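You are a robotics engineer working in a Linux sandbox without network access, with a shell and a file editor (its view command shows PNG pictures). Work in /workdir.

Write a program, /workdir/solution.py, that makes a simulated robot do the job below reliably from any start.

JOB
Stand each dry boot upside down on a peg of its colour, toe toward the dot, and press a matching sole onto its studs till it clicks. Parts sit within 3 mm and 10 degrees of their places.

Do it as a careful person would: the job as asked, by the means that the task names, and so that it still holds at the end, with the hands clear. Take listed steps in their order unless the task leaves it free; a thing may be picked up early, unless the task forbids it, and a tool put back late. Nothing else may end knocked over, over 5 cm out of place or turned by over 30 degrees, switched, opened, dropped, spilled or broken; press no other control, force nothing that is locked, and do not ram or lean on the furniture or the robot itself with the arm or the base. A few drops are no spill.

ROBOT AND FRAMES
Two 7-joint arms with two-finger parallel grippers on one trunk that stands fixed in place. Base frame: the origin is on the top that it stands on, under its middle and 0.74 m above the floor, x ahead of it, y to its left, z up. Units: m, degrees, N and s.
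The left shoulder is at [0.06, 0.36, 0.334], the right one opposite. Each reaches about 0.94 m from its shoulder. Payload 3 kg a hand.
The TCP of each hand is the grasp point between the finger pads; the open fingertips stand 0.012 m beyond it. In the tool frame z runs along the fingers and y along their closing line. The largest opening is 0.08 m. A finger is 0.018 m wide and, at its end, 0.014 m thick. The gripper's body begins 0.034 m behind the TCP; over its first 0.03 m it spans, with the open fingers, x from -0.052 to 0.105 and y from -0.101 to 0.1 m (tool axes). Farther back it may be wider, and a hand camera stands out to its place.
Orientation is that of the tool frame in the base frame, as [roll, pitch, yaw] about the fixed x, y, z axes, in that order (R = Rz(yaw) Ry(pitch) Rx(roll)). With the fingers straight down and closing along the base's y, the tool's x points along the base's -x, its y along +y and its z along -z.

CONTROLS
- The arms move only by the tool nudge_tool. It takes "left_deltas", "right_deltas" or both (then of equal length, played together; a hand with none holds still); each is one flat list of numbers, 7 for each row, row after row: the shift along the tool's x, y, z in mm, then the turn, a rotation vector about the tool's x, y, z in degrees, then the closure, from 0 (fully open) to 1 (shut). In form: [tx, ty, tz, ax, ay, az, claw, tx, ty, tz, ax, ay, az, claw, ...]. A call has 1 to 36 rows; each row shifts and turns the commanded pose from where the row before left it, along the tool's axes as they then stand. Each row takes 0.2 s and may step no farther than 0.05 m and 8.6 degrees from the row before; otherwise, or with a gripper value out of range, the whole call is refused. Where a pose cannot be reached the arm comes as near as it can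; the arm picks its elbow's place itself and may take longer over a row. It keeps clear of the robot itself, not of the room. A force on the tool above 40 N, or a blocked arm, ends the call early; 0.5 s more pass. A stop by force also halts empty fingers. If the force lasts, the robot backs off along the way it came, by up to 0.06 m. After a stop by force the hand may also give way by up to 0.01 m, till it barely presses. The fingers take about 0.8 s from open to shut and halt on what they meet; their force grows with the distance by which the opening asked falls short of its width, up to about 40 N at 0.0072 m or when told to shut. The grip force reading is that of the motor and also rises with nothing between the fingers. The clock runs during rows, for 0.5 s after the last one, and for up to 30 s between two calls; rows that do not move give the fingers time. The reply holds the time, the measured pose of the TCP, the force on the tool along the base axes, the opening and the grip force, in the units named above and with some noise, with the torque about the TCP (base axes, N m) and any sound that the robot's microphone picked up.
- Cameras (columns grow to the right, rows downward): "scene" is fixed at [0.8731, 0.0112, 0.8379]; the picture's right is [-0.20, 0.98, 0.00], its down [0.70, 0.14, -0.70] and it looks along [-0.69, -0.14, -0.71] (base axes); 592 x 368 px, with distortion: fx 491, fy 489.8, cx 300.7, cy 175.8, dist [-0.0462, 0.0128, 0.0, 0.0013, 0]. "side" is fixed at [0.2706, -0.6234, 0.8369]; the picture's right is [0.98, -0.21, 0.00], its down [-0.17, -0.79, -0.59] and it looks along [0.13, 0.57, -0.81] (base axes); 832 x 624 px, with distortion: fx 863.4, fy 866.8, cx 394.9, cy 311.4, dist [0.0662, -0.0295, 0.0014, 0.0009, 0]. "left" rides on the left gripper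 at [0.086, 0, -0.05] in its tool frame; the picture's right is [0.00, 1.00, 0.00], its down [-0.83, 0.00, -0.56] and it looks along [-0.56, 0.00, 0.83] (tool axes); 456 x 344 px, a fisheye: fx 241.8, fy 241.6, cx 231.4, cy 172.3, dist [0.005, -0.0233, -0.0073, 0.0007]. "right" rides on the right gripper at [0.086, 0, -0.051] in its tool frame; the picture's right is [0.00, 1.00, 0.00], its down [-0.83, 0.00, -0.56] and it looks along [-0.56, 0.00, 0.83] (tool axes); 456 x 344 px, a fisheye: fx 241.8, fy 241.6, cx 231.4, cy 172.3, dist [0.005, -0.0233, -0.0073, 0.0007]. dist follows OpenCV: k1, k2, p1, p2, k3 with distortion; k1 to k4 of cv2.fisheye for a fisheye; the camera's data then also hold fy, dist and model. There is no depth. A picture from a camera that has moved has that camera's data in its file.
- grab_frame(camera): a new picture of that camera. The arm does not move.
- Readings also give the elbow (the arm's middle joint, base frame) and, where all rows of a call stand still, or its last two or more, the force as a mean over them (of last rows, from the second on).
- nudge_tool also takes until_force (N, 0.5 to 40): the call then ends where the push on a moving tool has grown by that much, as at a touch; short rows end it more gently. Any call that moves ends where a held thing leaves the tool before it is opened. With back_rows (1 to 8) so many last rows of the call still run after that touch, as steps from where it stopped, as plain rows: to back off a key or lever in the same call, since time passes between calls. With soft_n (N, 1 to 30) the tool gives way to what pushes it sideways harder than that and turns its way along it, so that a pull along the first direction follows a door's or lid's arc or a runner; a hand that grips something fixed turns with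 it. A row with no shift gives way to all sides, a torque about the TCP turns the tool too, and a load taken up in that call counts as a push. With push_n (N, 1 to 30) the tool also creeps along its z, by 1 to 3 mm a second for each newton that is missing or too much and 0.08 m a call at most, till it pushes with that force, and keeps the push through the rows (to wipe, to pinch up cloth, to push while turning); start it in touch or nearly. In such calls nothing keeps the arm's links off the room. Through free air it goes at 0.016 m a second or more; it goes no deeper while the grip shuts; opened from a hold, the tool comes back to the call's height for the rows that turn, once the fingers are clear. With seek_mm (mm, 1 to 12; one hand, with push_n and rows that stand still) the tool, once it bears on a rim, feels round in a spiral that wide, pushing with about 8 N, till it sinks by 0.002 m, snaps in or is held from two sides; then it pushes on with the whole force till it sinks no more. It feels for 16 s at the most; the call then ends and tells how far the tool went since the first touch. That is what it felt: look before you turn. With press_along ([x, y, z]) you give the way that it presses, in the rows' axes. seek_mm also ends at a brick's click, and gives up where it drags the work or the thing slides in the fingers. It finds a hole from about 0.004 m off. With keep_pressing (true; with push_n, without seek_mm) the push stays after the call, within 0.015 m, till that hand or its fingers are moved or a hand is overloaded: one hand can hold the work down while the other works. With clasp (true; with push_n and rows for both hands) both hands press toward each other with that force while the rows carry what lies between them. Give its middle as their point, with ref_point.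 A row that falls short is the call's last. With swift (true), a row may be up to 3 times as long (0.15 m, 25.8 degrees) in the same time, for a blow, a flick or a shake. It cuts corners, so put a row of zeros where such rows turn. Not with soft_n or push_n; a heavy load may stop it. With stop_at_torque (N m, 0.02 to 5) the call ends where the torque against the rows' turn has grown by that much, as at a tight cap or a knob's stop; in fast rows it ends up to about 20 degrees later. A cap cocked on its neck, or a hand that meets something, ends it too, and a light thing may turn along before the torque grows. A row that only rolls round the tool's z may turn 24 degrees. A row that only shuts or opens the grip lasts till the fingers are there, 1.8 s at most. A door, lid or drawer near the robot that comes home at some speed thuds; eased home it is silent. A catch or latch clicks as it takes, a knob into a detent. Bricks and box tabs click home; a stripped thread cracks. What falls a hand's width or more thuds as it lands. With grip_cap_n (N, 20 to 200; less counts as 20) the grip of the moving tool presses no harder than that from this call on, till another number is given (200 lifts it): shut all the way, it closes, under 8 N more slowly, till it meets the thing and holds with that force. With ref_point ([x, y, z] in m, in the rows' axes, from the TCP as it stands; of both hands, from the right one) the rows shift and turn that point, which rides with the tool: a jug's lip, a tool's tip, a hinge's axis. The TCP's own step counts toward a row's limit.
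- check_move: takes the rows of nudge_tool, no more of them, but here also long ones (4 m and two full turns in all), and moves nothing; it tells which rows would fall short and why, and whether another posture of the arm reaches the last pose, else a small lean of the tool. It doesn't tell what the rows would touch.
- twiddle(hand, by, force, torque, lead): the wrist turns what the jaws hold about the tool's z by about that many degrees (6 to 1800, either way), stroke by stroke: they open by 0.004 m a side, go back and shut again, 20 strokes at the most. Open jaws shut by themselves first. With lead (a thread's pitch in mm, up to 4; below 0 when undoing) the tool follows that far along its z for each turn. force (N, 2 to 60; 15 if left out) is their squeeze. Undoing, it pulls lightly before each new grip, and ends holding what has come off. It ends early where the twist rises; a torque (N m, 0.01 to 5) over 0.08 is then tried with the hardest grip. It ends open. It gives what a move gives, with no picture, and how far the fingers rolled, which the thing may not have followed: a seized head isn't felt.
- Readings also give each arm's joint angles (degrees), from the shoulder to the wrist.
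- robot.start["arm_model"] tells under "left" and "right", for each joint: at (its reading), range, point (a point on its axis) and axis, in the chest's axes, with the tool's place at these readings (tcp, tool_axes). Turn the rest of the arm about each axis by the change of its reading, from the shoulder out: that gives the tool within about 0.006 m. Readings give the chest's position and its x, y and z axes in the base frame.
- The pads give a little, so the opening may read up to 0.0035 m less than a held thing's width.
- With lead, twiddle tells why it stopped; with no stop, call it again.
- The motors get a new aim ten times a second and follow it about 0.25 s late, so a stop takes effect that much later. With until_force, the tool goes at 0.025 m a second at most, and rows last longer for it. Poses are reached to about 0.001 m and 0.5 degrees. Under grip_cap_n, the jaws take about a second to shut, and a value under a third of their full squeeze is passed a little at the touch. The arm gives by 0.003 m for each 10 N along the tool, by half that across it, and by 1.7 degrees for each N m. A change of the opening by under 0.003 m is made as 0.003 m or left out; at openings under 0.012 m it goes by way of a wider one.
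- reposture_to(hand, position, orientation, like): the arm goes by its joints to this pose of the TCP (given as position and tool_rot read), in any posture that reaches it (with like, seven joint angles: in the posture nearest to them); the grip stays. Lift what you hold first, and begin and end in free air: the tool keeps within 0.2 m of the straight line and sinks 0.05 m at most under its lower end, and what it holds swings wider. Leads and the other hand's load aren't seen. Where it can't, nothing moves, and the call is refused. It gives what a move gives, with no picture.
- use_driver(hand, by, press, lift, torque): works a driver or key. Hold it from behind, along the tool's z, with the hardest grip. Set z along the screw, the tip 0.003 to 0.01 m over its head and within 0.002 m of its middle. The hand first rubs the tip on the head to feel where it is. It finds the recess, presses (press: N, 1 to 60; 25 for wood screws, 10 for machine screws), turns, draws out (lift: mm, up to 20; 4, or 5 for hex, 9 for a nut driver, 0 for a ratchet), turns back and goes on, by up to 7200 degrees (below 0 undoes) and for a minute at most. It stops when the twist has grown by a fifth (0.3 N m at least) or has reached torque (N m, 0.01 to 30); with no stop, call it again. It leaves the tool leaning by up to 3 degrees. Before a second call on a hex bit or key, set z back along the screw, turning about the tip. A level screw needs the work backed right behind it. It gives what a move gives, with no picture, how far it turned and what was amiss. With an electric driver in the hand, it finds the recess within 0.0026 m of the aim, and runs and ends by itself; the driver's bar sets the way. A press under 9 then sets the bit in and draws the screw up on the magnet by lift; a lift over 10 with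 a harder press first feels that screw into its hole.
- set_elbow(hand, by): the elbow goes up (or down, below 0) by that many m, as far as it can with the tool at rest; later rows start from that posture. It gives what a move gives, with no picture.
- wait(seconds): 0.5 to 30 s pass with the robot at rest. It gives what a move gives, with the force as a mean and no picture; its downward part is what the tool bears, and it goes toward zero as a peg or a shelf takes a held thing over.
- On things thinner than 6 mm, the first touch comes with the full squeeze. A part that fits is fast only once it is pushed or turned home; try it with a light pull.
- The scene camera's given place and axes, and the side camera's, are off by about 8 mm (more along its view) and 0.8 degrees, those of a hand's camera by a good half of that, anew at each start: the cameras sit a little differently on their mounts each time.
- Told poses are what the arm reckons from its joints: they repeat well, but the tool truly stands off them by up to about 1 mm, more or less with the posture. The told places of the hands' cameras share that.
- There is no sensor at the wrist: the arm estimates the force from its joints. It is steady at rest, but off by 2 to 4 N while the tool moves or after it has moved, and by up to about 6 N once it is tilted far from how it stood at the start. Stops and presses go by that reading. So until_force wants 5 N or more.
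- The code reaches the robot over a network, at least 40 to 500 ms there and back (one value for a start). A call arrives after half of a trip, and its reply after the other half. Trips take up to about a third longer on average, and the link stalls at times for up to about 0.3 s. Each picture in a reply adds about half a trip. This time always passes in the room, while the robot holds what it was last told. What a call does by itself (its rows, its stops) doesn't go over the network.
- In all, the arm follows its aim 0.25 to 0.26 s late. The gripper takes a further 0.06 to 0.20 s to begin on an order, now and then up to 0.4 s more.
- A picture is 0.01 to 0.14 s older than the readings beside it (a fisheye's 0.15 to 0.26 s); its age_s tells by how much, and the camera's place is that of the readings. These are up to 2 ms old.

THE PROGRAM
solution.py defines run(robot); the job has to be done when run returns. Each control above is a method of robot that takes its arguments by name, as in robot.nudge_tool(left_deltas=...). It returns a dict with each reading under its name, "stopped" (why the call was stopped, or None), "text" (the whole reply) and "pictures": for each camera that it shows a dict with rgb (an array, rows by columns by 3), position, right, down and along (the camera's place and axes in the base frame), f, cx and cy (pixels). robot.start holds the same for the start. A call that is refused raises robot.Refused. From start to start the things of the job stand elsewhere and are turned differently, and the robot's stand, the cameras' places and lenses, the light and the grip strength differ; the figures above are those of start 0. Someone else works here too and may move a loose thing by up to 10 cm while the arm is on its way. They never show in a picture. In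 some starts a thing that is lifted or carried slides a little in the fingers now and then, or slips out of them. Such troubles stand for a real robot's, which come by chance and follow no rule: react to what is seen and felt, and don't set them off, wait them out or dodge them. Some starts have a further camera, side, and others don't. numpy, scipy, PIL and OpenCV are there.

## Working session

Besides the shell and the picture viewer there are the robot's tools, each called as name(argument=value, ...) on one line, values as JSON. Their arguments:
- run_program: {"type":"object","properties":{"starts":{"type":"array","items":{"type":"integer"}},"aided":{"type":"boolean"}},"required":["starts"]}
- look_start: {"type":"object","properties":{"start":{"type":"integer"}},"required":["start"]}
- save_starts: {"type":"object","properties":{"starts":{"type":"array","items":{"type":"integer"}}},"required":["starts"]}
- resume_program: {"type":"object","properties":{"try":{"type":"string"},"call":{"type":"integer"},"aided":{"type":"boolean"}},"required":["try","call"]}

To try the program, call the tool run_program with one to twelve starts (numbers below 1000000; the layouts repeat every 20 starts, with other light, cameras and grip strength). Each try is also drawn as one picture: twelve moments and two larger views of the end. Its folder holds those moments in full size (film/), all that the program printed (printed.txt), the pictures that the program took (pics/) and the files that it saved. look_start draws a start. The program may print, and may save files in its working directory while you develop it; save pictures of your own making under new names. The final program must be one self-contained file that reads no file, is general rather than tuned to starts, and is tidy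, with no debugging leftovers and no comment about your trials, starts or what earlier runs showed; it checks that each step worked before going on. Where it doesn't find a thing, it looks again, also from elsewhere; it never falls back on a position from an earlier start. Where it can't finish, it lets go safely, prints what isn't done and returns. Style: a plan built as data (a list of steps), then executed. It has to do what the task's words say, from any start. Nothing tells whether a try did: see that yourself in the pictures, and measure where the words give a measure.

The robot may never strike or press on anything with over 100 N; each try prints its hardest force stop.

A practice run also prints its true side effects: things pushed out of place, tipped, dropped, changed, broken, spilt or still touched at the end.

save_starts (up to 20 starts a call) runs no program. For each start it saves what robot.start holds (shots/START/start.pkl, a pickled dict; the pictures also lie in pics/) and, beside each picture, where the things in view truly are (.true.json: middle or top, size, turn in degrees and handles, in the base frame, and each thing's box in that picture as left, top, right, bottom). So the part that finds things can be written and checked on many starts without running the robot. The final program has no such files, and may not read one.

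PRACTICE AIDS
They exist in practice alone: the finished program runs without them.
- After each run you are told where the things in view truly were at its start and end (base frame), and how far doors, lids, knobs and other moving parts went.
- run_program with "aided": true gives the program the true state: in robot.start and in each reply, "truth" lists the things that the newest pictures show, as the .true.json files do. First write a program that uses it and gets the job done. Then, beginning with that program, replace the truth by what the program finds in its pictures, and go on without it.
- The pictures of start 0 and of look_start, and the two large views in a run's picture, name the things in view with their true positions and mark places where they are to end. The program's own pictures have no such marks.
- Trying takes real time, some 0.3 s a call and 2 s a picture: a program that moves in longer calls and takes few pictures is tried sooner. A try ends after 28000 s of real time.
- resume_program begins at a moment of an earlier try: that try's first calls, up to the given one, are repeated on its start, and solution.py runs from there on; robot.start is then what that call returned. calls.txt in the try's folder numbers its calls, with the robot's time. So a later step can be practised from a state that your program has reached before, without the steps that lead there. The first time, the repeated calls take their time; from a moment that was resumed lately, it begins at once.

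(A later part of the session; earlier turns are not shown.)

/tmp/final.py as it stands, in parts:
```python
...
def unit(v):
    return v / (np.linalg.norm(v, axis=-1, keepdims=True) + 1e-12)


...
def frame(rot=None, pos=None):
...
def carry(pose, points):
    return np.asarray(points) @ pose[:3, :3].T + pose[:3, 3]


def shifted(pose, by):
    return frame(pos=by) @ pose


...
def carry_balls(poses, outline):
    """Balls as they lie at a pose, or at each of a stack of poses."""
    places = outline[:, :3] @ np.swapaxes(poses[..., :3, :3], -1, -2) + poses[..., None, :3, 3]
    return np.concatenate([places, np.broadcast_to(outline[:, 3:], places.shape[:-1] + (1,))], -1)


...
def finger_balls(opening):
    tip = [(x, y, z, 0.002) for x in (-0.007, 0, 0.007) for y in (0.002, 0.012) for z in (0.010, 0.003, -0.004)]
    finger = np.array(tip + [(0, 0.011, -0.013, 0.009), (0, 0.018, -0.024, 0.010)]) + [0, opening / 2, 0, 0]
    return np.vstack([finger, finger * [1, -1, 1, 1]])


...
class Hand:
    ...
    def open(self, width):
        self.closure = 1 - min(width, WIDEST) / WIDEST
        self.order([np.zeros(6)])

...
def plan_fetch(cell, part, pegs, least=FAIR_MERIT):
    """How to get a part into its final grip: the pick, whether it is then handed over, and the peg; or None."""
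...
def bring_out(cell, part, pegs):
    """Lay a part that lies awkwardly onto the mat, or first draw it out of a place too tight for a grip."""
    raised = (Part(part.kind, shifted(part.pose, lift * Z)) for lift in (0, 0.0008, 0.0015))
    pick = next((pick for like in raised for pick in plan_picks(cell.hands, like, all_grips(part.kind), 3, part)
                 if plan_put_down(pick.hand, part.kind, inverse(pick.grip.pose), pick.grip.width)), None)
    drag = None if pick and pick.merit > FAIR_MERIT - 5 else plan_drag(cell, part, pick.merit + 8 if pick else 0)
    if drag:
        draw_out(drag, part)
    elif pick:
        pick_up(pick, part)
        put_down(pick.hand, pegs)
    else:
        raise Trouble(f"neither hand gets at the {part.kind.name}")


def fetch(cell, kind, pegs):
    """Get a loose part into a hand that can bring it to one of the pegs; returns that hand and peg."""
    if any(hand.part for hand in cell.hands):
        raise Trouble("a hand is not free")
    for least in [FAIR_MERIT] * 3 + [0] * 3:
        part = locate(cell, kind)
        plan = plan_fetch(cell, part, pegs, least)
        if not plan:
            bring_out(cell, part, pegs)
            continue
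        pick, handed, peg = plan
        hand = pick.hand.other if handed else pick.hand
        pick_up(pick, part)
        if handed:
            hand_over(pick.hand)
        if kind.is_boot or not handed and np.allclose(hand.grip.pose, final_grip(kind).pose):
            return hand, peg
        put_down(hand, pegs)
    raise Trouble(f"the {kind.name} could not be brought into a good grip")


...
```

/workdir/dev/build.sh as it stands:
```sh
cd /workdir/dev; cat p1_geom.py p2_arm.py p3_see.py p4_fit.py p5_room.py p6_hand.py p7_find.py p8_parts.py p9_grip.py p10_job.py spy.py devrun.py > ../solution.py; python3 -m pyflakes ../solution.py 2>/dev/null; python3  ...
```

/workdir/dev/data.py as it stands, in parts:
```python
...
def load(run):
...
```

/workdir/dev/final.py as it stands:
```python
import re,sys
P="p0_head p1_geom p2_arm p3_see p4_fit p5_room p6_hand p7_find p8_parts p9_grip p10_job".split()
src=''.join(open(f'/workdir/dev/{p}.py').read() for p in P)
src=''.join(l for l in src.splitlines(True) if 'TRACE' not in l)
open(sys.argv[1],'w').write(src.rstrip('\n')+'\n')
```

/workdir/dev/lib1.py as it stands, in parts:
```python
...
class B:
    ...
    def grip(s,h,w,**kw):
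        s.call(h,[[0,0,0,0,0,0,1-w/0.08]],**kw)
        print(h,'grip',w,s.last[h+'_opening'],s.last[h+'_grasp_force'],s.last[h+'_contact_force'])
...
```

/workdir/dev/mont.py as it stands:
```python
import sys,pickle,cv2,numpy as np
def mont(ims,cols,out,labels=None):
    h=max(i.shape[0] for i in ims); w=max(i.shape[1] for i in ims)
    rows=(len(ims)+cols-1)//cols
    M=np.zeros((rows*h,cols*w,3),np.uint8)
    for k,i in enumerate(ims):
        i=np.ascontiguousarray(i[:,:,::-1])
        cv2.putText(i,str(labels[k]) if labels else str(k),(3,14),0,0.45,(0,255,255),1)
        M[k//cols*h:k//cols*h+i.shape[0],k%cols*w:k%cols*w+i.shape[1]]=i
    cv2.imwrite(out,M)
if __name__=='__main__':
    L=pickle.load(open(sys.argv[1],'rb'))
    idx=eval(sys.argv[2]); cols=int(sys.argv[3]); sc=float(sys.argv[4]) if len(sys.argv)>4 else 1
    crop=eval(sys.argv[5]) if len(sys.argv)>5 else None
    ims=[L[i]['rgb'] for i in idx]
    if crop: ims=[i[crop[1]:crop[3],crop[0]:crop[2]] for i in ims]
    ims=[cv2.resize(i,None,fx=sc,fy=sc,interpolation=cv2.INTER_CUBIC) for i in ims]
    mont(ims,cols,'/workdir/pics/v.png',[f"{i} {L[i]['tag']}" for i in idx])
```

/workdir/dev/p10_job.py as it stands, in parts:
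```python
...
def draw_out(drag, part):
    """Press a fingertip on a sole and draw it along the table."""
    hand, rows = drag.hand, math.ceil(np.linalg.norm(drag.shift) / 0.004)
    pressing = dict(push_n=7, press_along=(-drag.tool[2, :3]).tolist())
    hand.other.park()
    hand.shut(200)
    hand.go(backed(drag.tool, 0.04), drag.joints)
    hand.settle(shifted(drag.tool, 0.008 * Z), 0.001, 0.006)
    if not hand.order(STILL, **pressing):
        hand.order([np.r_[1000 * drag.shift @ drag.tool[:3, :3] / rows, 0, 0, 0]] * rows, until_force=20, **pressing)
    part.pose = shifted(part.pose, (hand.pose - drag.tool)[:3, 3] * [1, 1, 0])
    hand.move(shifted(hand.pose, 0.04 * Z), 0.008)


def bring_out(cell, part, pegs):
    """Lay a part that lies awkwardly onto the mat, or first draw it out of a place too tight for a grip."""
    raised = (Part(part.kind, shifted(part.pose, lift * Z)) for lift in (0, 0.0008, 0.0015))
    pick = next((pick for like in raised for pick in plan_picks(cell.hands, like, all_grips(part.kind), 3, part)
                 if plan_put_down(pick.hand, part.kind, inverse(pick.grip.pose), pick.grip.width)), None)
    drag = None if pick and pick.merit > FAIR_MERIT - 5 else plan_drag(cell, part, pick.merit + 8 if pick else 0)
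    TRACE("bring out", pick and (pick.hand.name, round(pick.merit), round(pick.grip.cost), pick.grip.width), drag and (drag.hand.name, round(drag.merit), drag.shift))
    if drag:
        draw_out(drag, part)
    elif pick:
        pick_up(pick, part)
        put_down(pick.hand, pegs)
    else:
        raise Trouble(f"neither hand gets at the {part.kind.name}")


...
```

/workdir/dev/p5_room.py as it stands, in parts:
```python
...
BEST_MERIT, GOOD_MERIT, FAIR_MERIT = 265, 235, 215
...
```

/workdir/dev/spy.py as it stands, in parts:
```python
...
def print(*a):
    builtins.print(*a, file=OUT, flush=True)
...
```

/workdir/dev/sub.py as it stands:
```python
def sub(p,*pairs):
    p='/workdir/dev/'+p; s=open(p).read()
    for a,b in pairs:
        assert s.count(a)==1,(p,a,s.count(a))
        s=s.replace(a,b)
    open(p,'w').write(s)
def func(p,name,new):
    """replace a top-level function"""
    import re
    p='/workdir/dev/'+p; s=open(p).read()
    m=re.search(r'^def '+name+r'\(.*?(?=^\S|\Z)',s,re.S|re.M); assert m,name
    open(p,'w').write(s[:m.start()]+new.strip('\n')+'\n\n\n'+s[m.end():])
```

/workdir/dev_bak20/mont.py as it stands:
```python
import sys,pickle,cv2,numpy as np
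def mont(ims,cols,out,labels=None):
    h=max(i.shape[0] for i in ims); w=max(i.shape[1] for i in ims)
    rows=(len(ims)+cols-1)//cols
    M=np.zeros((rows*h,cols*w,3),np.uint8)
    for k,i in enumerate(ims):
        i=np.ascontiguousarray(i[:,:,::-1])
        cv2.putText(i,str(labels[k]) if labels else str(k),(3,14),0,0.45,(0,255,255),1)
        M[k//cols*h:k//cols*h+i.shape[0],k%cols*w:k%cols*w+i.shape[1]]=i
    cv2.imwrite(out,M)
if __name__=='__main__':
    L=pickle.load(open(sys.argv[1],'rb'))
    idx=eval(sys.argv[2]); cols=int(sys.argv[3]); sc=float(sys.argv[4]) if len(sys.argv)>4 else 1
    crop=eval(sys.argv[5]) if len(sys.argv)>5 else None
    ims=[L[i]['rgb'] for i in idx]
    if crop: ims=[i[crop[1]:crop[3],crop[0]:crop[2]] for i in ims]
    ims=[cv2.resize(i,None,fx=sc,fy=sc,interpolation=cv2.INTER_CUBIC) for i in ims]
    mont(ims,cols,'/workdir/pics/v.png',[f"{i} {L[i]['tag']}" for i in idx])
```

```bash
cd /workdir; cat > dev/t51.py <<'E'
exec(open('/workdir/dev/data.py').read())
import re
def pose_of(r,h): return frame(Rotation.from_euler('xyz',r[h+'_tool_rot'],degrees=True).as_matrix(),r[h+'_position'])
for run in sorted(glob.glob('/workdir/runs/02[345]_*')):
    D=pickle.load(open(run+'/log.pkl','rb')); C=[c for c in D['calls'] if c[2] is not None]
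    plans=[]
    for l in open(run+'/trace.txt'):
        m=re.match(r'\s+(\d+) \d+ plan (\w+) sole \S+ \[(.*?)\] \[(.*?)\]',l)
        if m: plans.append((int(m[1]),m[2],np.array(m[3].split(),float),np.array(m[4].split(),float)))
    for i,(name,kw,r) in enumerate(C):
        if name=='nudge_tool' and 'press_along' in kw and 'until_force' in kw:
            h='left' if 'left_deltas' in kw else 'right'
            a,b=pose_of(C[i-1][2],h),pose_of(r,h)
            low=lambda p:(carry_balls(p,finger_balls(0))@[0,0,1,-1]).min()*1000
            before=[p for p in plans if p[0]<r['t']][-1]; after=[p for p in plans if p[0]>r['t']]
            mv=np.linalg.norm(after[0][2]-before[2])*1000 if after else -1
            sh=(b-a)[:2,3]; up=a[2,:3]
            d=unit(np.r_[sh,0])@a[:3,:3]
            print(run[-13:],h[0],before[1][:2],'up %.0f'%before[3][2],'tilt x%.2f y%.2f'%(up[0],up[1]),'dir',d.round(1),'low %.1f %.1f'%(low(a),low(b)),'F',C[i-1][2][h+'_contact_force'][2],r[h+'_contact_force'][2],'hand %.0f sole %.0f'%(np.linalg.norm(sh)*1000,mv),(r['stopped'] or '')[34:62])
E
python3 dev/t51.py | cut -c5-
```

```text
start1043 l bl up 1 tilt x0.30 y0.43 dir [-0.3 -0.8 -0.5] low 12.1 12.4 F 8.5 5.1 hand 71 sole 68 
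start1150 r br up 1 tilt x-0.17 y-0.37 dir [-0.9 -0.3  0.3] low 10.3 10.7 F 8.1 7.4 hand 40 sole 39 
start1150 l bl up 1 tilt x-0.37 y-0.17 dir [ 0.7  0.6 -0.4] low 8.0 8.0 F 7.1 7.9 hand 69 sole 69 
start1261 l br up 1 tilt x-0.39 y0.11 dir [ 0.8 -0.5 -0.4] low 11.6 0.6 F 7.2 6.0 hand 69 sole 2 
start1261 l br up 1 tilt x-0.37 y0.18 dir [ 0.7 -0.6 -0.4] low 11.8 0.7 F 6.9 7.1 hand 68 sole 6 
start1261 l br up 1 tilt x-0.34 y0.23 dir [ 0.6 -0.7 -0.4] low 11.5 0.7 F 7.5 6.0 hand 68 sole 4 
start1261 l br up 1 tilt x-0.33 y0.23 dir [ 0.6 -0.7 -0.4] low 11.7 0.8 F 7.6 9.1 hand 67 sole 8 
start1261 l br up 1 tilt x-0.34 y0.23 dir [ 0.6 -0.7 -0.4] low 11.6 1.0 F 6.5 6.3 hand 68 sole 4 
start1261 l br up 1 tilt x-0.34 y0.23 dir [ 0.1 -0.9 -0.3] low 11.7 8.8 F 6.8 2.9 hand 70 sole 54 
start1283 l bl up 1 tilt x0.31 y0.43 dir [-0.3 -0.8 -0.5] low 11.8 11.8 F 6.6 7.6 hand 69 sole 69 
start1396 r br up 1 tilt x-0.00 y-0.41 dir [ 0.5  0.8 -0.4] low 11.3 11.3 F 9.5 8.4 hand 39 sole 39 
start1396 r bl up 1 tilt x-0.52 y0.13 dir [ 0.8  0.5 -0.4] low 11.7 12.0 F 7.5 6.7 hand 39 sole 40 
start1396 r bl up 1 tilt x-0.17 y-0.36 dir [ 0.9  0.3 -0.3] low 7.8 7.6 F 6.6 7.1 hand 71 sole 70 
start1500 l br up 1 tilt x-0.29 y-0.29 dir [ 0.8  0.5 -0.4] low 9.9 9.4 F 7.5 7.2 hand 39 sole 37 
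start1521 l br up 1 tilt x-0.40 y0.11 dir [ 0.8 -0.5 -0.4] low 11.7 9.9 F 7.9 0.8 hand 35 sole 27  force on the tool passed it
start1521 l br up 1 tilt x-0.25 y0.12 dir [ 0.7 -0.6 -0.3] low 11.7 12.1 F 7.3 6.7 hand 69 sole 64 
start1610 r br up 1 tilt x-0.25 y0.11 dir [-0.9 -0.4  0.2] low 11.6 12.0 F 7.1 9.3 hand 40 sole 38 
start1610 l bl up 1 tilt x-0.37 y-0.17 dir [ 0.9  0.1 -0.4] low 7.8 7.3 F 7.1 7.9 hand 38 sole 38 
start1653 r bl up 1 tilt x0.52 y-0.14 dir [-0.8 -0.5 -0.4] low 16.2 10.0 F 7.0 -0.1 hand 34 sole 12 e force on the tool changed 
start1675 r br up 1 tilt x0.17 y-0.37 dir [ 0.4  0.9 -0.3] low 8.0 6.9 F 6.9 5.9 hand 69 sole 66 
start1719 l br up 1 tilt x-0.26 y-0.46 dir [ 0.4  0.7 -0.5] low 11.8 1.1 F 9.0 4.5 hand 70 sole 291 
start1719 l br up 1 tilt x0.22 y0.48 dir [ 0.4 -0.8 -0.4] low 8.2 7.2 F 4.2 7.7 hand 40 sole 39 
start1719 r bl up 1 tilt x-0.01 y0.28 dir [0.  1.  0.3] low 7.4 7.6 F 6.9 6.3 hand 70 sole 71 
start1736 r br up 1 tilt x-0.00 y-0.41 dir [ 0.5  0.8 -0.4] low 11.5 11.5 F 7.1 5.5 hand 40 sole 38 
start1736 r bl up 1 tilt x-0.51 y0.13 dir [ 0.8  0.5 -0.4] low 1.1 1.1 F 3.4 8.1 hand 37 sole 72 
start1736 r bl up 1 tilt x-0.37 y0.17 dir [ 0.9 -0.1 -0.4] low 10.5 10.6 F 6.8 6.1 hand 69 sole 65 
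start2000 l br up 1 tilt x-0.29 y-0.29 dir [ 0.8  0.5 -0.4] low 9.5 9.4 F 6.3 7.7 hand 39 sole 37 
start2021 l br up 1 tilt x-0.39 y0.11 dir [ 0.8 -0.5 -0.4] low 11.7 0.8 F 8.0 5.8 hand 68 sole 5 
start2021 l br up 1 tilt x-0.33 y0.24 dir [ 0.6 -0.7 -0.4] low 11.7 1.0 F 8.2 7.5 hand 67 sole 4 
start2021 l br up 1 tilt x-0.33 y0.23 dir [ 0.5 -0.7 -0.4] low 11.7 0.8 F 6.4 6.0 hand 67 sole 3 
start2021 l br up 1 tilt x-0.37 y0.17 dir [ 0.7 -0.6 -0.4] low 11.7 0.8 F 7.5 6.0 hand 68 sole 1 
start2021 l br up 1 tilt x-0.37 y0.17 dir [ 0.7 -0.6 -0.4] low 11.6 0.8 F 7.0 7.3 hand 68 sole 7 
start2021 l br up 1 tilt x-0.27 y0.07 dir [ 0.8 -0.5 -0.3] low 11.4 0.6 F 6.1 6.6 hand 66 sole 12 
start2021 l br up 1 tilt x-0.25 y0.12 dir [ 0.8 -0.6 -0.3] low 11.5 11.1 F 6.2 0.5 hand 5 sole 1 force on the tool passed its
start2021 l br up 1 tilt x-0.22 y0.16 dir [ 0.3 -0.9 -0.2] low 11.6 11.0 F 6.5 0.5 hand 11 sole 5 force on the tool passed its
start2021 l br up 1 tilt x-0.28 y0.02 dir [ 0.9 -0.4 -0.3] low 11.4 7.2 F 7.0 0.4 hand 20 sole 1 force on the tool passed its
start2021 l br up 1 tilt x-0.27 y0.02 dir [ 0.9 -0.3 -0.3] low 11.3 0.7 F 6.9 6.7 hand 37 sole 3 
start2021 l br up 1 tilt x-0.20 y0.36 dir [ 0.8 -0.5 -0.4] low 11.6 1.0 F 7.6 5.3 hand 69 sole 1 
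start2021 l br up 1 tilt x-0.27 y0.07 dir [ 0.8 -0.5 -0.3] low 11.4 0.7 F 6.6 9.0 hand 66 sole 3 
start2021 l br up 1 tilt x-0.22 y0.16 dir [ 0.2 -1.  -0.2] low 11.6 11.7 F 6.9 7.3 hand 69 sole 68 
start2043 l bl up 1 tilt x0.30 y0.44 dir [-0.3 -0.8 -0.5] low 11.9 11.5 F 6.5 5.8 hand 70 sole 69 
start2090 l bl up 1 tilt x-0.36 y0.21 dir [ 0.9  0.  -0.4] low 7.0 7.1 F 7.0 8.5 hand 39 sole 39 
start2155 r br up 1 tilt x0.17 y-0.36 dir [ 0.4  0.9 -0.3] low 7.5 7.4 F 5.7 8.6 hand 68 sole 171 
start2176 r br up 1 tilt x0.13 y-0.04 dir [0.3 0.9 0. ] low 11.3 11.3 F 7.0 7.8 hand 101 sole 100 
start2176 r bl up 1 tilt x-0.51 y0.13 dir [ 0.8  0.5 -0.4] low 11.9 12.0 F 6.9 4.2 hand 38 sole 37 
start2199 l br up 1 tilt x-0.27 y-0.45 dir [ 0.4  0.7 -0.5] low 11.9 1.3 F 7.8 0.1 hand 60 sole 290  force on the tool changed b
start2199 l br up 1 tilt x0.31 y0.43 dir [ 0.2 -0.9 -0.4] low 7.8 7.6 F 6.7 6.4 hand 40 sole 40 
start2199 r bl up 1 tilt x-0.00 y0.27 dir [-0.   1.   0.3] low 7.8 7.5 F 7.3 8.5 hand 69 sole 69 
```

```bash
cd /workdir; cat > dev/t52.py <<'E'
exec(open('/workdir/dev/data.py').read())
import re
def pose_of(r,h): return frame(Rotation.from_euler('xyz',r[h+'_tool_rot'],degrees=True).as_matrix(),r[h+'_position'])
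rows=[]
for run in sorted(glob.glob('/workdir/runs/02[2345]_*')):
    D=pickle.load(open(run+'/log.pkl','rb')); C=[c for c in D['calls'] if c[2] is not None]
    plans=[]
    for l in open(run+'/trace.txt'):
        m=re.match(r'\s+(\d+) (\d+) plan (\w+) sole \S+ \[(.*?)\] \[(.*?)\]',l)
        if m: plans.append((int(m[1]),m[3],np.array(m[4].split(),float),int(m[2])))
    for i,(name,kw,r) in enumerate(C):
        if name=='nudge_tool' and 'press_along' in kw and 'until_force' in kw:
            h='left' if 'left_deltas' in kw else 'right'
            a,b=pose_of(C[i-1][2],h),pose_of(r,h)
            def tip(p):
                t=carry(p,finger_balls(0)[:,:3]); return t[t[:,2]<t[:,2].min()+0.0005].mean(0)-0.002*Z
            before=[p for p in plans if p[0]<r['t']][-1]; after=[p for p in plans if p[0]>r['t']]
            mv=np.linalg.norm(after[0][2]-before[2])*1000 if after else -1
            sh=(b-a)[:3,3]*[1,1,0]
            parts=D['log'][min(before[3],len(D['log'])-1)]['state']['parts']
            c,pose,_,_=min([p for p in parts if p[0]==before[1]],key=lambda p:np.linalg.norm(p[1][:3,3]-before[2]-sh))
            s=(tip(a)-before[2])@pose[:3,:3]*1000; d=unit(sh)@pose[:3,:3]
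            ok=abs(mv-np.linalg.norm(sh)*1000)<8
            rows.append((ok,s[0]+8*d[0],'%s %s spot %.0f %.0f dir %.1f %.1f low %.1f %.1f hand %.0f sole %.0f'%(run[-4:],c[:2],s[0],s[1],d[0],d[1],tip(a)[2]*1000,tip(b)[2]*1000,np.linalg.norm(sh)*1000,mv)))
for r in sorted(rows): print(r[0],round(r[1]),r[2])
E
python3 dev/t52.py
```

```text
False -19 1736 bl spot -14 -0 dir -0.6 -0.8 low 1.1 1.1 hand 37 sole 72
False -18 2021 br spot -13 1 dir -0.7 -0.7 low 11.7 0.8 hand 68 sole 1
False -18 2021 br spot -12 0 dir -0.7 -0.7 low 11.4 0.6 hand 66 sole 12
False -18 2021 br spot -13 1 dir -0.7 -0.8 low 11.6 7.4 hand 20 sole 1
False -18 1261 br spot -13 0 dir -0.6 -0.8 low 11.8 0.7 hand 68 sole 6
False -18 2021 br spot -13 2 dir -0.6 -0.8 low 11.7 0.8 hand 68 sole 5
False -17 2021 br spot -12 0 dir -0.6 -0.8 low 11.4 0.7 hand 66 sole 3
False -17 2021 br spot -12 -0 dir -0.6 -0.8 low 11.5 0.9 hand 37 sole 3
False -17 1261 br spot -12 -1 dir -0.6 -0.8 low 11.5 0.7 hand 68 sole 4
False -17 1261 br spot -13 -1 dir -0.6 -0.8 low 11.6 0.6 hand 69 sole 2
False -17 2021 br spot -12 1 dir -0.7 -0.8 low 11.6 1.0 hand 69 sole 1
False -17 1261 br spot -12 0 dir -0.5 -0.8 low 11.7 0.8 hand 67 sole 8
False -17 2021 br spot -12 0 dir -0.6 -0.8 low 11.7 0.8 hand 67 sole 3
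False -17 2021 br spot -12 1 dir -0.6 -0.8 low 11.7 1.0 hand 67 sole 4
False -16 2021 br spot -11 1 dir -0.7 -0.8 low 11.6 0.8 hand 68 sole 7
False -16 1521 br spot -12 1 dir -0.6 -0.8 low 11.7 9.9 hand 35 sole 27
False -16 1261 br spot -12 0 dir -0.5 -0.8 low 11.6 1.0 hand 68 sole 4
False -13 2199 br spot -12 1 dir -0.1 1.0 low 11.9 1.3 hand 60 sole 290
False -13 1719 br spot -12 1 dir -0.1 1.0 low 11.8 1.1 hand 70 sole 291
False -12 1261 br spot -12 -0 dir -0.1 -1.0 low 11.7 8.8 hand 70 sole 54
False 11 1215 br spot 3 0 dir 0.9 0.3 low 8.2 7.6 hand 68 sole 172
False 22 2155 br spot 14 -0 dir 1.0 0.3 low 7.5 7.4 hand 68 sole 171
False 25 1653 bl spot 17 0 dir 0.9 -0.4 low 16.2 10.0 hand 34 sole 12
True -21 1610 br spot -13 -1 dir -1.0 0.1 low 11.6 12.0 hand 40 sole 38
True -20 1150 br spot -13 0 dir -1.0 0.1 low 11.6 9.0 hand 40 sole 45
True -19 1396 bl spot -15 1 dir -0.6 -0.8 low 11.7 12.0 hand 39 sole 40
True -18 2176 bl spot -14 0 dir -0.6 -0.8 low 11.9 12.0 hand 38 sole 37
True -18 2021 br spot -12 0 dir -0.8 -0.7 low 11.5 11.1 hand 5 sole 1
True -17 1521 br spot -12 1 dir -0.7 -0.7 low 11.7 12.1 hand 69 sole 64
True -15 2021 br spot -12 0 dir -0.4 -0.9 low 11.6 11.0 hand 11 sole 5
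True -14 1396 br spot -12 -0 dir -0.3 1.0 low 11.3 11.3 hand 39 sole 39
True -14 2043 bl spot -15 0 dir 0.1 -1.0 low 11.9 11.5 hand 70 sole 69
True -14 1736 br spot -11 0 dir -0.3 0.9 low 11.5 11.5 hand 40 sole 38
True -14 1043 bl spot -15 0 dir 0.1 -1.0 low 12.1 12.4 hand 71 sole 68
True -14 2021 br spot -12 0 dir -0.2 -1.0 low 11.6 11.7 hand 69 sole 68
True -14 1283 bl spot -14 -1 dir 0.1 -1.0 low 11.8 11.8 hand 69 sole 69
True -13 1043 bl spot -14 -0 dir 0.1 -1.0 low 12.3 12.2 hand 40 sole 38
True -9 2176 br spot -11 0 dir 0.2 1.0 low 11.5 11.5 hand 101 sole 100
True -8 1150 br spot 0 -1 dir -1.0 0.1 low 10.3 10.7 hand 40 sole 39
True -3 1396 bl spot 1 0 dir -0.6 -0.8 low 7.8 7.6 hand 71 sole 70
True 2 1736 bl spot 0 1 dir 0.3 -1.0 low 10.5 10.6 hand 69 sole 65
True 5 1000 br spot 0 0 dir 0.6 0.8 low 9.3 9.3 hand 39 sole 38
True 5 2000 br spot 0 -0 dir 0.6 0.8 low 9.5 9.4 hand 39 sole 37
True 6 1500 br spot 1 -0 dir 0.6 0.8 low 9.9 9.4 hand 39 sole 37
True 7 1719 bl spot 15 0 dir -1.0 -0.1 low 7.5 7.7 hand 70 sole 71
True 8 2199 bl spot 16 1 dir -1.0 -0.1 low 7.8 7.5 hand 69 sole 69
True 9 1675 br spot 1 -0 dir 0.9 0.3 low 8.0 6.9 hand 69 sole 66
True 13 2199 br spot 14 1 dir -0.1 1.0 low 7.8 7.6 hand 40 sole 40
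True 13 1719 br spot 14 0 dir -0.1 1.0 low 8.2 7.2 hand 40 sole 39
True 18 1150 bl spot 16 -1 dir 0.3 -1.0 low 8.0 8.0 hand 69 sole 69
True 21 1150 bl spot 15 0 dir 0.8 -0.7 low 7.7 7.8 hand 38 sole 39
True 22 1610 bl spot 15 -1 dir 0.8 -0.6 low 7.8 7.3 hand 38 sole 38
True 22 2090 bl spot 16 0 dir 0.8 -0.6 low 7.0 7.1 hand 39 sole 39
```

```bash
cd /workdir/dev; python3 - <<'E'
from sub import *
sub('p10_job.py',
('''def bring_out(cell, part, pegs):''','''def bring_out(cell, part, pegs, least):'''),
('''pick.merit > FAIR_MERIT - 5 else''','''pick.merit > least - 5 else'''),
('''            bring_out(cell, part, pegs)
''','''            bring_out(cell, part, pegs, least)
'''),
('''    part.pose = shifted(part.pose, (hand.pose - drag.tool)[:3, 3] * [1, 1, 0])
''','''    if hand.pose[2, 3] > drag.tool[2, 3] - 0.004:
        part.pose = shifted(part.pose, (hand.pose - drag.tool)[:3, 3] * [1, 1, 0])
'''))
E
bash build.sh
```

```text
(no output)
```

run_program(starts=[2021,1261,2241,2261], aided=true)

```text
start 2021: the program ran to its end; ended at 1161 s after 651 calls; force stops 0; side effects: none; picture: runs/026_start2021/film.png
truly, at the start (base frame, m): dry blue boot middle [0.322, -0.254, 0.02], turned 17.0 degrees; dry blue boot middle [0.416, 0.088, 0.02], turned -120.0 degrees; dry pink boot middle [0.418, -0.186, 0.018], turned 66.0 degrees; dry pink boot middle [0.328, 0.153, 0.018], turned 107.0 degrees; large black sole middle [0.416, -0.067, 0.015], turned 148.0 degrees; large black sole middle [0.266, -0.184, 0.012], turned 47.0 degrees; small brown sole middle [0.216, -0.063, 0.006], turned 69.0 degrees; small brown sole middle [0.199, -0.316, 0.006], turned -83.0 degrees; small work board middle [0.375, -0.05, 0.005], turned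 90.0 degrees; peg block middle [0.327, -0.05, 0.04], turned 90.0 degrees
truly, at the end (base frame, m): dry blue boot middle [0.323, -0.116, 0.072], turned 90.0 degrees; dry blue boot middle [0.323, -0.071, 0.072], turned 90.0 degrees; dry pink boot middle [0.322, -0.028, 0.068], turned 89.0 degrees; dry pink boot middle [0.322, 0.016, 0.068], turned 89.0 degrees; large black sole middle [0.325, -0.071, 0.095], turned 90.0 degrees; large black sole middle [0.325, -0.116, 0.095], turned 91.0 degrees; small brown sole middle [0.323, -0.028, 0.086], turned 90.0 degrees; small brown sole middle [0.323, 0.016, 0.086], turned 89.0 degrees; clay doughnut middle [0.21, -0.63, 0.009], turned -90.0 degrees

start 1261: the program ran to its end; ended at 1076 s after 636 calls; force stops 0; side effects: none; picture: runs/026_start1261/film.png
truly, at the start (base frame, m): dry blue boot middle [0.322, -0.254, 0.02], turned 17.0 degrees; dry blue boot middle [0.416, 0.088, 0.02], turned -120.0 degrees; dry pink boot middle [0.418, -0.186, 0.018], turned 66.0 degrees; dry pink boot middle [0.328, 0.153, 0.018], turned 107.0 degrees; large black sole middle [0.415, -0.067, 0.015], turned 148.0 degrees; large black sole middle [0.266, -0.184, 0.012], turned 47.0 degrees; small brown sole middle [0.216, -0.063, 0.006], turned 69.0 degrees; small brown sole middle [0.199, -0.316, 0.006], turned -83.0 degrees; small work board middle [0.375, -0.05, 0.005], turned 90.0 degrees; peg block middle [0.327, -0.05, 0.04], turned 90.0 degrees
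truly, at the end (base frame, m): dry blue boot middle [0.323, -0.116, 0.072], turned 90.0 degrees; dry blue boot middle [0.323, -0.072, 0.072], turned 91.0 degrees; dry pink boot middle [0.321, 0.015, 0.068], turned 89.0 degrees; dry pink boot middle [0.321, -0.029, 0.068], turned 89.0 degrees; large black sole middle [0.324, -0.071, 0.095], turned 90.0 degrees; large black sole middle [0.325, -0.116, 0.095], turned 90.0 degrees; small brown sole middle [0.323, 0.015, 0.086], turned 90.0 degrees; small brown sole middle [0.323, -0.029, 0.086], turned 89.0 degrees; clay doughnut middle [0.21, -0.63, 0.009], turned -90.0 degrees

start 2241: the program ran to its end; ended at 913 s after 596 calls; force stops 0; side effects: none; picture: runs/026_start2241/film.png
truly, at the start (base frame, m): dry blue boot middle [0.322, -0.254, 0.02], turned 17.0 degrees; dry blue boot middle [0.416, 0.088, 0.02], turned -120.0 degrees; dry pink boot middle [0.418, -0.186, 0.018], turned 66.0 degrees; dry pink boot middle [0.328, 0.153, 0.018], turned 107.0 degrees; large black sole middle [0.416, -0.067, 0.015], turned 148.0 degrees; large black sole middle [0.266, -0.184, 0.012], turned 47.0 degrees; small brown sole middle [0.216, -0.063, 0.006], turned 69.0 degrees; small brown sole middle [0.199, -0.316, 0.006], turned -83.0 degrees; small work board middle [0.375, -0.05, 0.005], turned 90.0 degrees; peg block middle [0.327, -0.05, 0.04], turned 90.0 degrees; clay doughnut middle [0.21, -0.63, 0.009], turned -90.0 degrees
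truly, at the end (base frame, m): dry blue boot middle [0.323, -0.117, 0.072], turned 90.0 degrees; dry blue boot middle [0.323, -0.072, 0.072], turned 91.0 degrees; dry pink boot middle [0.322, -0.029, 0.068], turned 89.0 degrees; dry pink boot middle [0.322, 0.015, 0.068], turned 89.0 degrees; large black sole middle [0.325, -0.072, 0.095], turned 90.0 degrees; large black sole middle [0.325, -0.118, 0.095], turned 90.0 degrees; small brown sole middle [0.323, 0.014, 0.086], turned 90.0 degrees; small brown sole middle [0.323, -0.029, 0.086], turned 90.0 degrees; clay doughnut middle [0.21, -0.63, 0.009], turned -90.0 degrees

start 2261: the program ran to its end; ended at 1165 s after 730 calls; force stops 0; side effects: none; picture: runs/026_start2261/film.png
truly, at the start (base frame, m): dry blue boot middle [0.322, -0.254, 0.02], turned 17.0 degrees; dry blue boot middle [0.416, 0.088, 0.02], turned -120.0 degrees; dry pink boot middle [0.418, -0.186, 0.018], turned 66.0 degrees; dry pink boot middle [0.328, 0.153, 0.018], turned 107.0 degrees; large black sole middle [0.416, -0.067, 0.015], turned 148.0 degrees; large black sole middle [0.266, -0.184, 0.012], turned 47.0 degrees; small brown sole middle [0.216, -0.063, 0.006], turned 69.0 degrees; small brown sole middle [0.199, -0.316, 0.006], turned -83.0 degrees; small work board middle [0.375, -0.05, 0.005], turned 90.0 degrees; peg block middle [0.327, -0.05, 0.04], turned 90.0 degrees; clay doughnut middle [0.21, -0.63, 0.009], turned -90.0 degrees
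truly, at the end (base frame, m): dry blue boot middle [0.323, -0.116, 0.072], turned 90.0 degrees; dry blue boot middle [0.322, -0.072, 0.072], turned 90.0 degrees; dry pink boot middle [0.321, -0.028, 0.068], turned 90.0 degrees; dry pink boot middle [0.321, 0.016, 0.068], turned 90.0 degrees; large black sole middle [0.323, -0.072, 0.095], turned 90.0 degrees; large black sole middle [0.325, -0.116, 0.095], turned 90.0 degrees; small brown sole middle [0.323, 0.017, 0.086], turned 90.0 degrees; small brown sole middle [0.323, -0.028, 0.086], turned 90.0 degrees; clay doughnut middle [0.21, -0.63, 0.009], turned -90.0 degrees
```

```bash
cd /workdir; for d in runs/026_*; do echo "== $d"; grep -E "^[a-z]|   @|SEEK|not at|bring out|plan br" $d/trace.txt | grep -v "^times" | cut -c1-150 ; done
```

```text
== runs/026_start1261
  498 74 plan brown sole 0.93 [ 0.215 -0.064  0.004] [0. 0. 1.] ('left', 264, 0, (False, 3))
  564 82 plan brown sole 0.92 [ 0.2   -0.315  0.004] [0. 0. 1.] None
  564 82 bring out ('right', 180, 19, 0.02) ('left', 264, array([0.035 , 0.0606, 0.    ]))
  620 84 plan brown sole 0.92 [ 0.201 -0.314  0.004] [0. 0. 1.] None
  620 84 bring out ('right', 182, 19, 0.02) ('left', 264, array([0.035 , 0.0606, 0.    ]))
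  675 86 plan brown sole 0.9 [ 0.207 -0.306  0.004] [0. 0. 1.] None
  675 86 bring out ('left', 198, 11, 0.02) ('left', 267, array([0.035 , 0.0606, 0.    ]))
  730 88 plan brown sole 0.91 [ 0.215 -0.293  0.004] [0. 0. 1.] None
  730 88 bring out ('left', 206, 11, 0.02) None
  774 92 plan brown sole 0.93 [0.375 0.124 0.013] [0. 0. 1.] ('left', 265, 0, (False, 2))
  842 101 bring out ('right', 227, 34, 0.044) None
  959 114 bring out ('left', 204, 39, 0.044) None
all done
== runs/026_start2021
  229 35 not at pink boot [0.326 0.151 0.02 ] 0.41
  547 76 plan brown sole 0.93 [ 0.216 -0.063  0.004] [0. 0. 1.] ('left', 264, 0, (False, 2))
  621 84 plan brown sole 0.93 [ 0.2   -0.315  0.004] [0. 0. 1.] None
  621 84 bring out ('right', 180, 19, 0.02) ('left', 264, array([0.035 , 0.0606, 0.    ]))
  681 86 plan brown sole 0.92 [ 0.2   -0.318  0.004] [0. 0. 1.] None
  681 86 bring out ('right', 177, 19, 0.02) ('left', 264, array([0.05  , 0.0866, 0.    ]))
  738 88 plan brown sole 0.92 [ 0.202 -0.316  0.004] [0. 0. 1.] None
  738 88 bring out ('right', 180, 19, 0.02) ('left', 264, array([0.035 , 0.0606, 0.    ]))
  795 90 plan brown sole 0.93 [ 0.204 -0.316  0.004] [0. 0. 1.] None
  795 90 bring out ('left', 186, 11, 0.02) None
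  843 94 plan brown sole 0.94 [0.376 0.124 0.013] [0. 0. 1.] ('left', 265, 0, (False, 3))
  914 103 bring out ('right', 230, 34, 0.044) None
  1030 116 bring out ('left', 202, 31, 0.044) None
all done
== runs/026_start2241
stand pink boot 2 on its peg: the pink boot does not lie as it did
  237 39 not at pink boot [ 0.419 -0.189  0.02 ] []
   @ 273.6 call 163 nudge_tool stopped in row 5 (right hand): the held thing left the tool; the commanded pose is now the measured one None
stand pink boot 2 on its peg: the pink boot slipped out of the right hand
  536 83 plan brown sole 0.9 [ 0.216 -0.063  0.004] [0. 0. 1.] ('left', 264, 0, (False, 3))
  593 91 plan brown sole 0.84 [ 0.2   -0.315  0.006] [-0.062  0.041 -0.997] None
  593 91 bring out ('left', 173, 14, 0.02) None
  644 95 plan brown sole 0.91 [0.372 0.125 0.013] [0. 0. 1.] ('left', 263, 0, (False, 2))
  706 104 bring out ('right', 228, 34, 0.044) None
  808 117 bring out ('left', 212, 31, 0.044) None
all done
== runs/026_start2261
  444 73 plan brown sole 0.93 [ 0.215 -0.062  0.004] [0. 0. 1.] ('left', 264, 0, (False, 2))
press a sole onto pink boot 1: the brown sole does not lie as it did
  471 76 plan brown sole 0.95 [ 0.199 -0.315  0.004] [0. 0. 1.] None
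  471 76 bring out ('right', 180, 19, 0.02) ('left', 264, array([0.035 , 0.0606, 0.    ]))
  522 78 not at brown sole [ 0.215 -0.062  0.004] []
  536 80 plan brown sole 0.93 [ 0.132 -0.03   0.004] [0. 0. 1.] None
  536 80 bring out ('left', 249, 11, 0.02) None
  578 84 plan brown sole 0.88 [0.318 0.088 0.013] [0. 0. 1.] ('right', 254, 0, (False, 3))
  692 101 plan brown sole 0.92 [ 0.205 -0.306  0.004] [0. 0. 1.] None
  692 101 bring out ('left', 196, 11, 0.02) ('left', 267, array([0.035 , 0.0606, 0.    ]))
  746 103 plan brown sole 0.93 [ 0.204 -0.306  0.004] [0. 0. 1.] None
  746 103 bring out ('left', 196, 11, 0.02) ('left', 267, array([0.035 , 0.0606, 0.    ]))
  802 105 plan brown sole 0.92 [ 0.204 -0.302  0.004] [0. 0. 1.] None
  802 105 bring out ('left', 201, 11, 0.02) ('left', 268, array([0.035 , 0.0606, 0.    ]))
   @ 836.7 call 496 nudge_tool stopped in row 17 (left hand): the force on the tool changed by as much as was asked; the commanded pose now lies on th
  856 107 plan brown sole 0.94 [ 0.206 -0.302  0.004] [0. 0. 1.] None
  856 107 bring out ('left', 205, 11, 0.02) None
  895 111 plan brown sole 0.95 [0.374 0.123 0.013] [0. 0. 1.] ('left', 264, 0, (False, 2))
  954 120 bring out ('right', 230, 34, 0.044) None
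  1054 133 bring out ('left', 200, 39, 0.044) None
all done
```

```bash
cd /workdir/dev; python3 - <<'E'
from sub import *
sub('p10_job.py',
('''    """Lay a part that lies awkwardly onto the mat, or first draw it out of a place too tight for a grip."""''',
 '''    """Lay a part that lies awkwardly onto the mat, or first draw it out of a place where no grip has some merit."""'''),
('''pick.merit > least - 5 else''','''pick.merit > least else'''),
('''    for least in [FAIR_MERIT] * 3 + [0] * 3:
''','''    for attempt in range(6):
'''),
('''plan_fetch(cell, part, pegs, least)''','''plan_fetch(cell, part, pegs, FAIR_MERIT if attempt < 3 else 0)'''),
('''            bring_out(cell, part, pegs, least)
''','''            bring_out(cell, part, pegs, FAIR_MERIT - 5 - 40 * attempt)
'''))
E
python3 final.py /workdir/solution.py; cd ..; awk 'length>120' solution.py; python3 -m py_compile solution.py; wc solution.py
python3 - <<'E'
import ast,re,collections
src=open('/workdir/solution.py').read(); t=ast.parse(src)
words=collections.Counter(re.findall(r'[A-Za-z_][A-Za-z_0-9]*',src))
names=set()
for n in ast.walk(t):
    if isinstance(n,(ast.FunctionDef,ast.ClassDef)): names.add(n.name)
    if isinstance(n,ast.Name) and isinstance(n.ctx,ast.Store): names.add(n.id)
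    if isinstance(n,ast.Attribute) and isinstance(n.ctx,ast.Store): names.add(n.attr)
    if isinstance(n,ast.alias): names.add(n.asname or n.name)
print('once only:',[n for n in names if words[n]<2])
for f in ast.walk(t):
    if isinstance(f,ast.FunctionDef):
        st={n.id for n in ast.walk(f) if isinstance(n,ast.Name) and isinstance(n.ctx,ast.Store)}|{a.arg for a in f.args.args}
        ld={n.id for n in ast.walk(f) if isinstance(n,ast.Name) and isinstance(n.ctx,ast.Load)}
        if st-ld-{'_','self'}: print(f.name,st-ld)
# undefined globals
import builtins
ns={}; exec(src,ns)
for f in t.body:
    st={n.id for n in ast.walk(f) if isinstance(n,ast.Name) and isinstance(n.ctx,ast.Store)}|{n.arg for n in ast.walk(f) if isinstance(n,ast.arg)}|{n.name for n in ast.walk(f) if isinstance(n,(ast.FunctionDef,ast.ExceptHandler))}
    ld={n.id for n in ast.walk(f) if isinstance(n,ast.Name) and isinstance(n.ctx,ast.Load)}
    u=[x for x in ld-st if x not in ns and not hasattr(builtins,x)]
    if u: print('undefined',getattr(f,'name',''),u)
E
grep -n -i -E "truth|open\(\"|pickle|TRACE|spy|start [0-9]|trial" solution.py
```

```text
  2074  12393 101889 solution.py
once only: []
```

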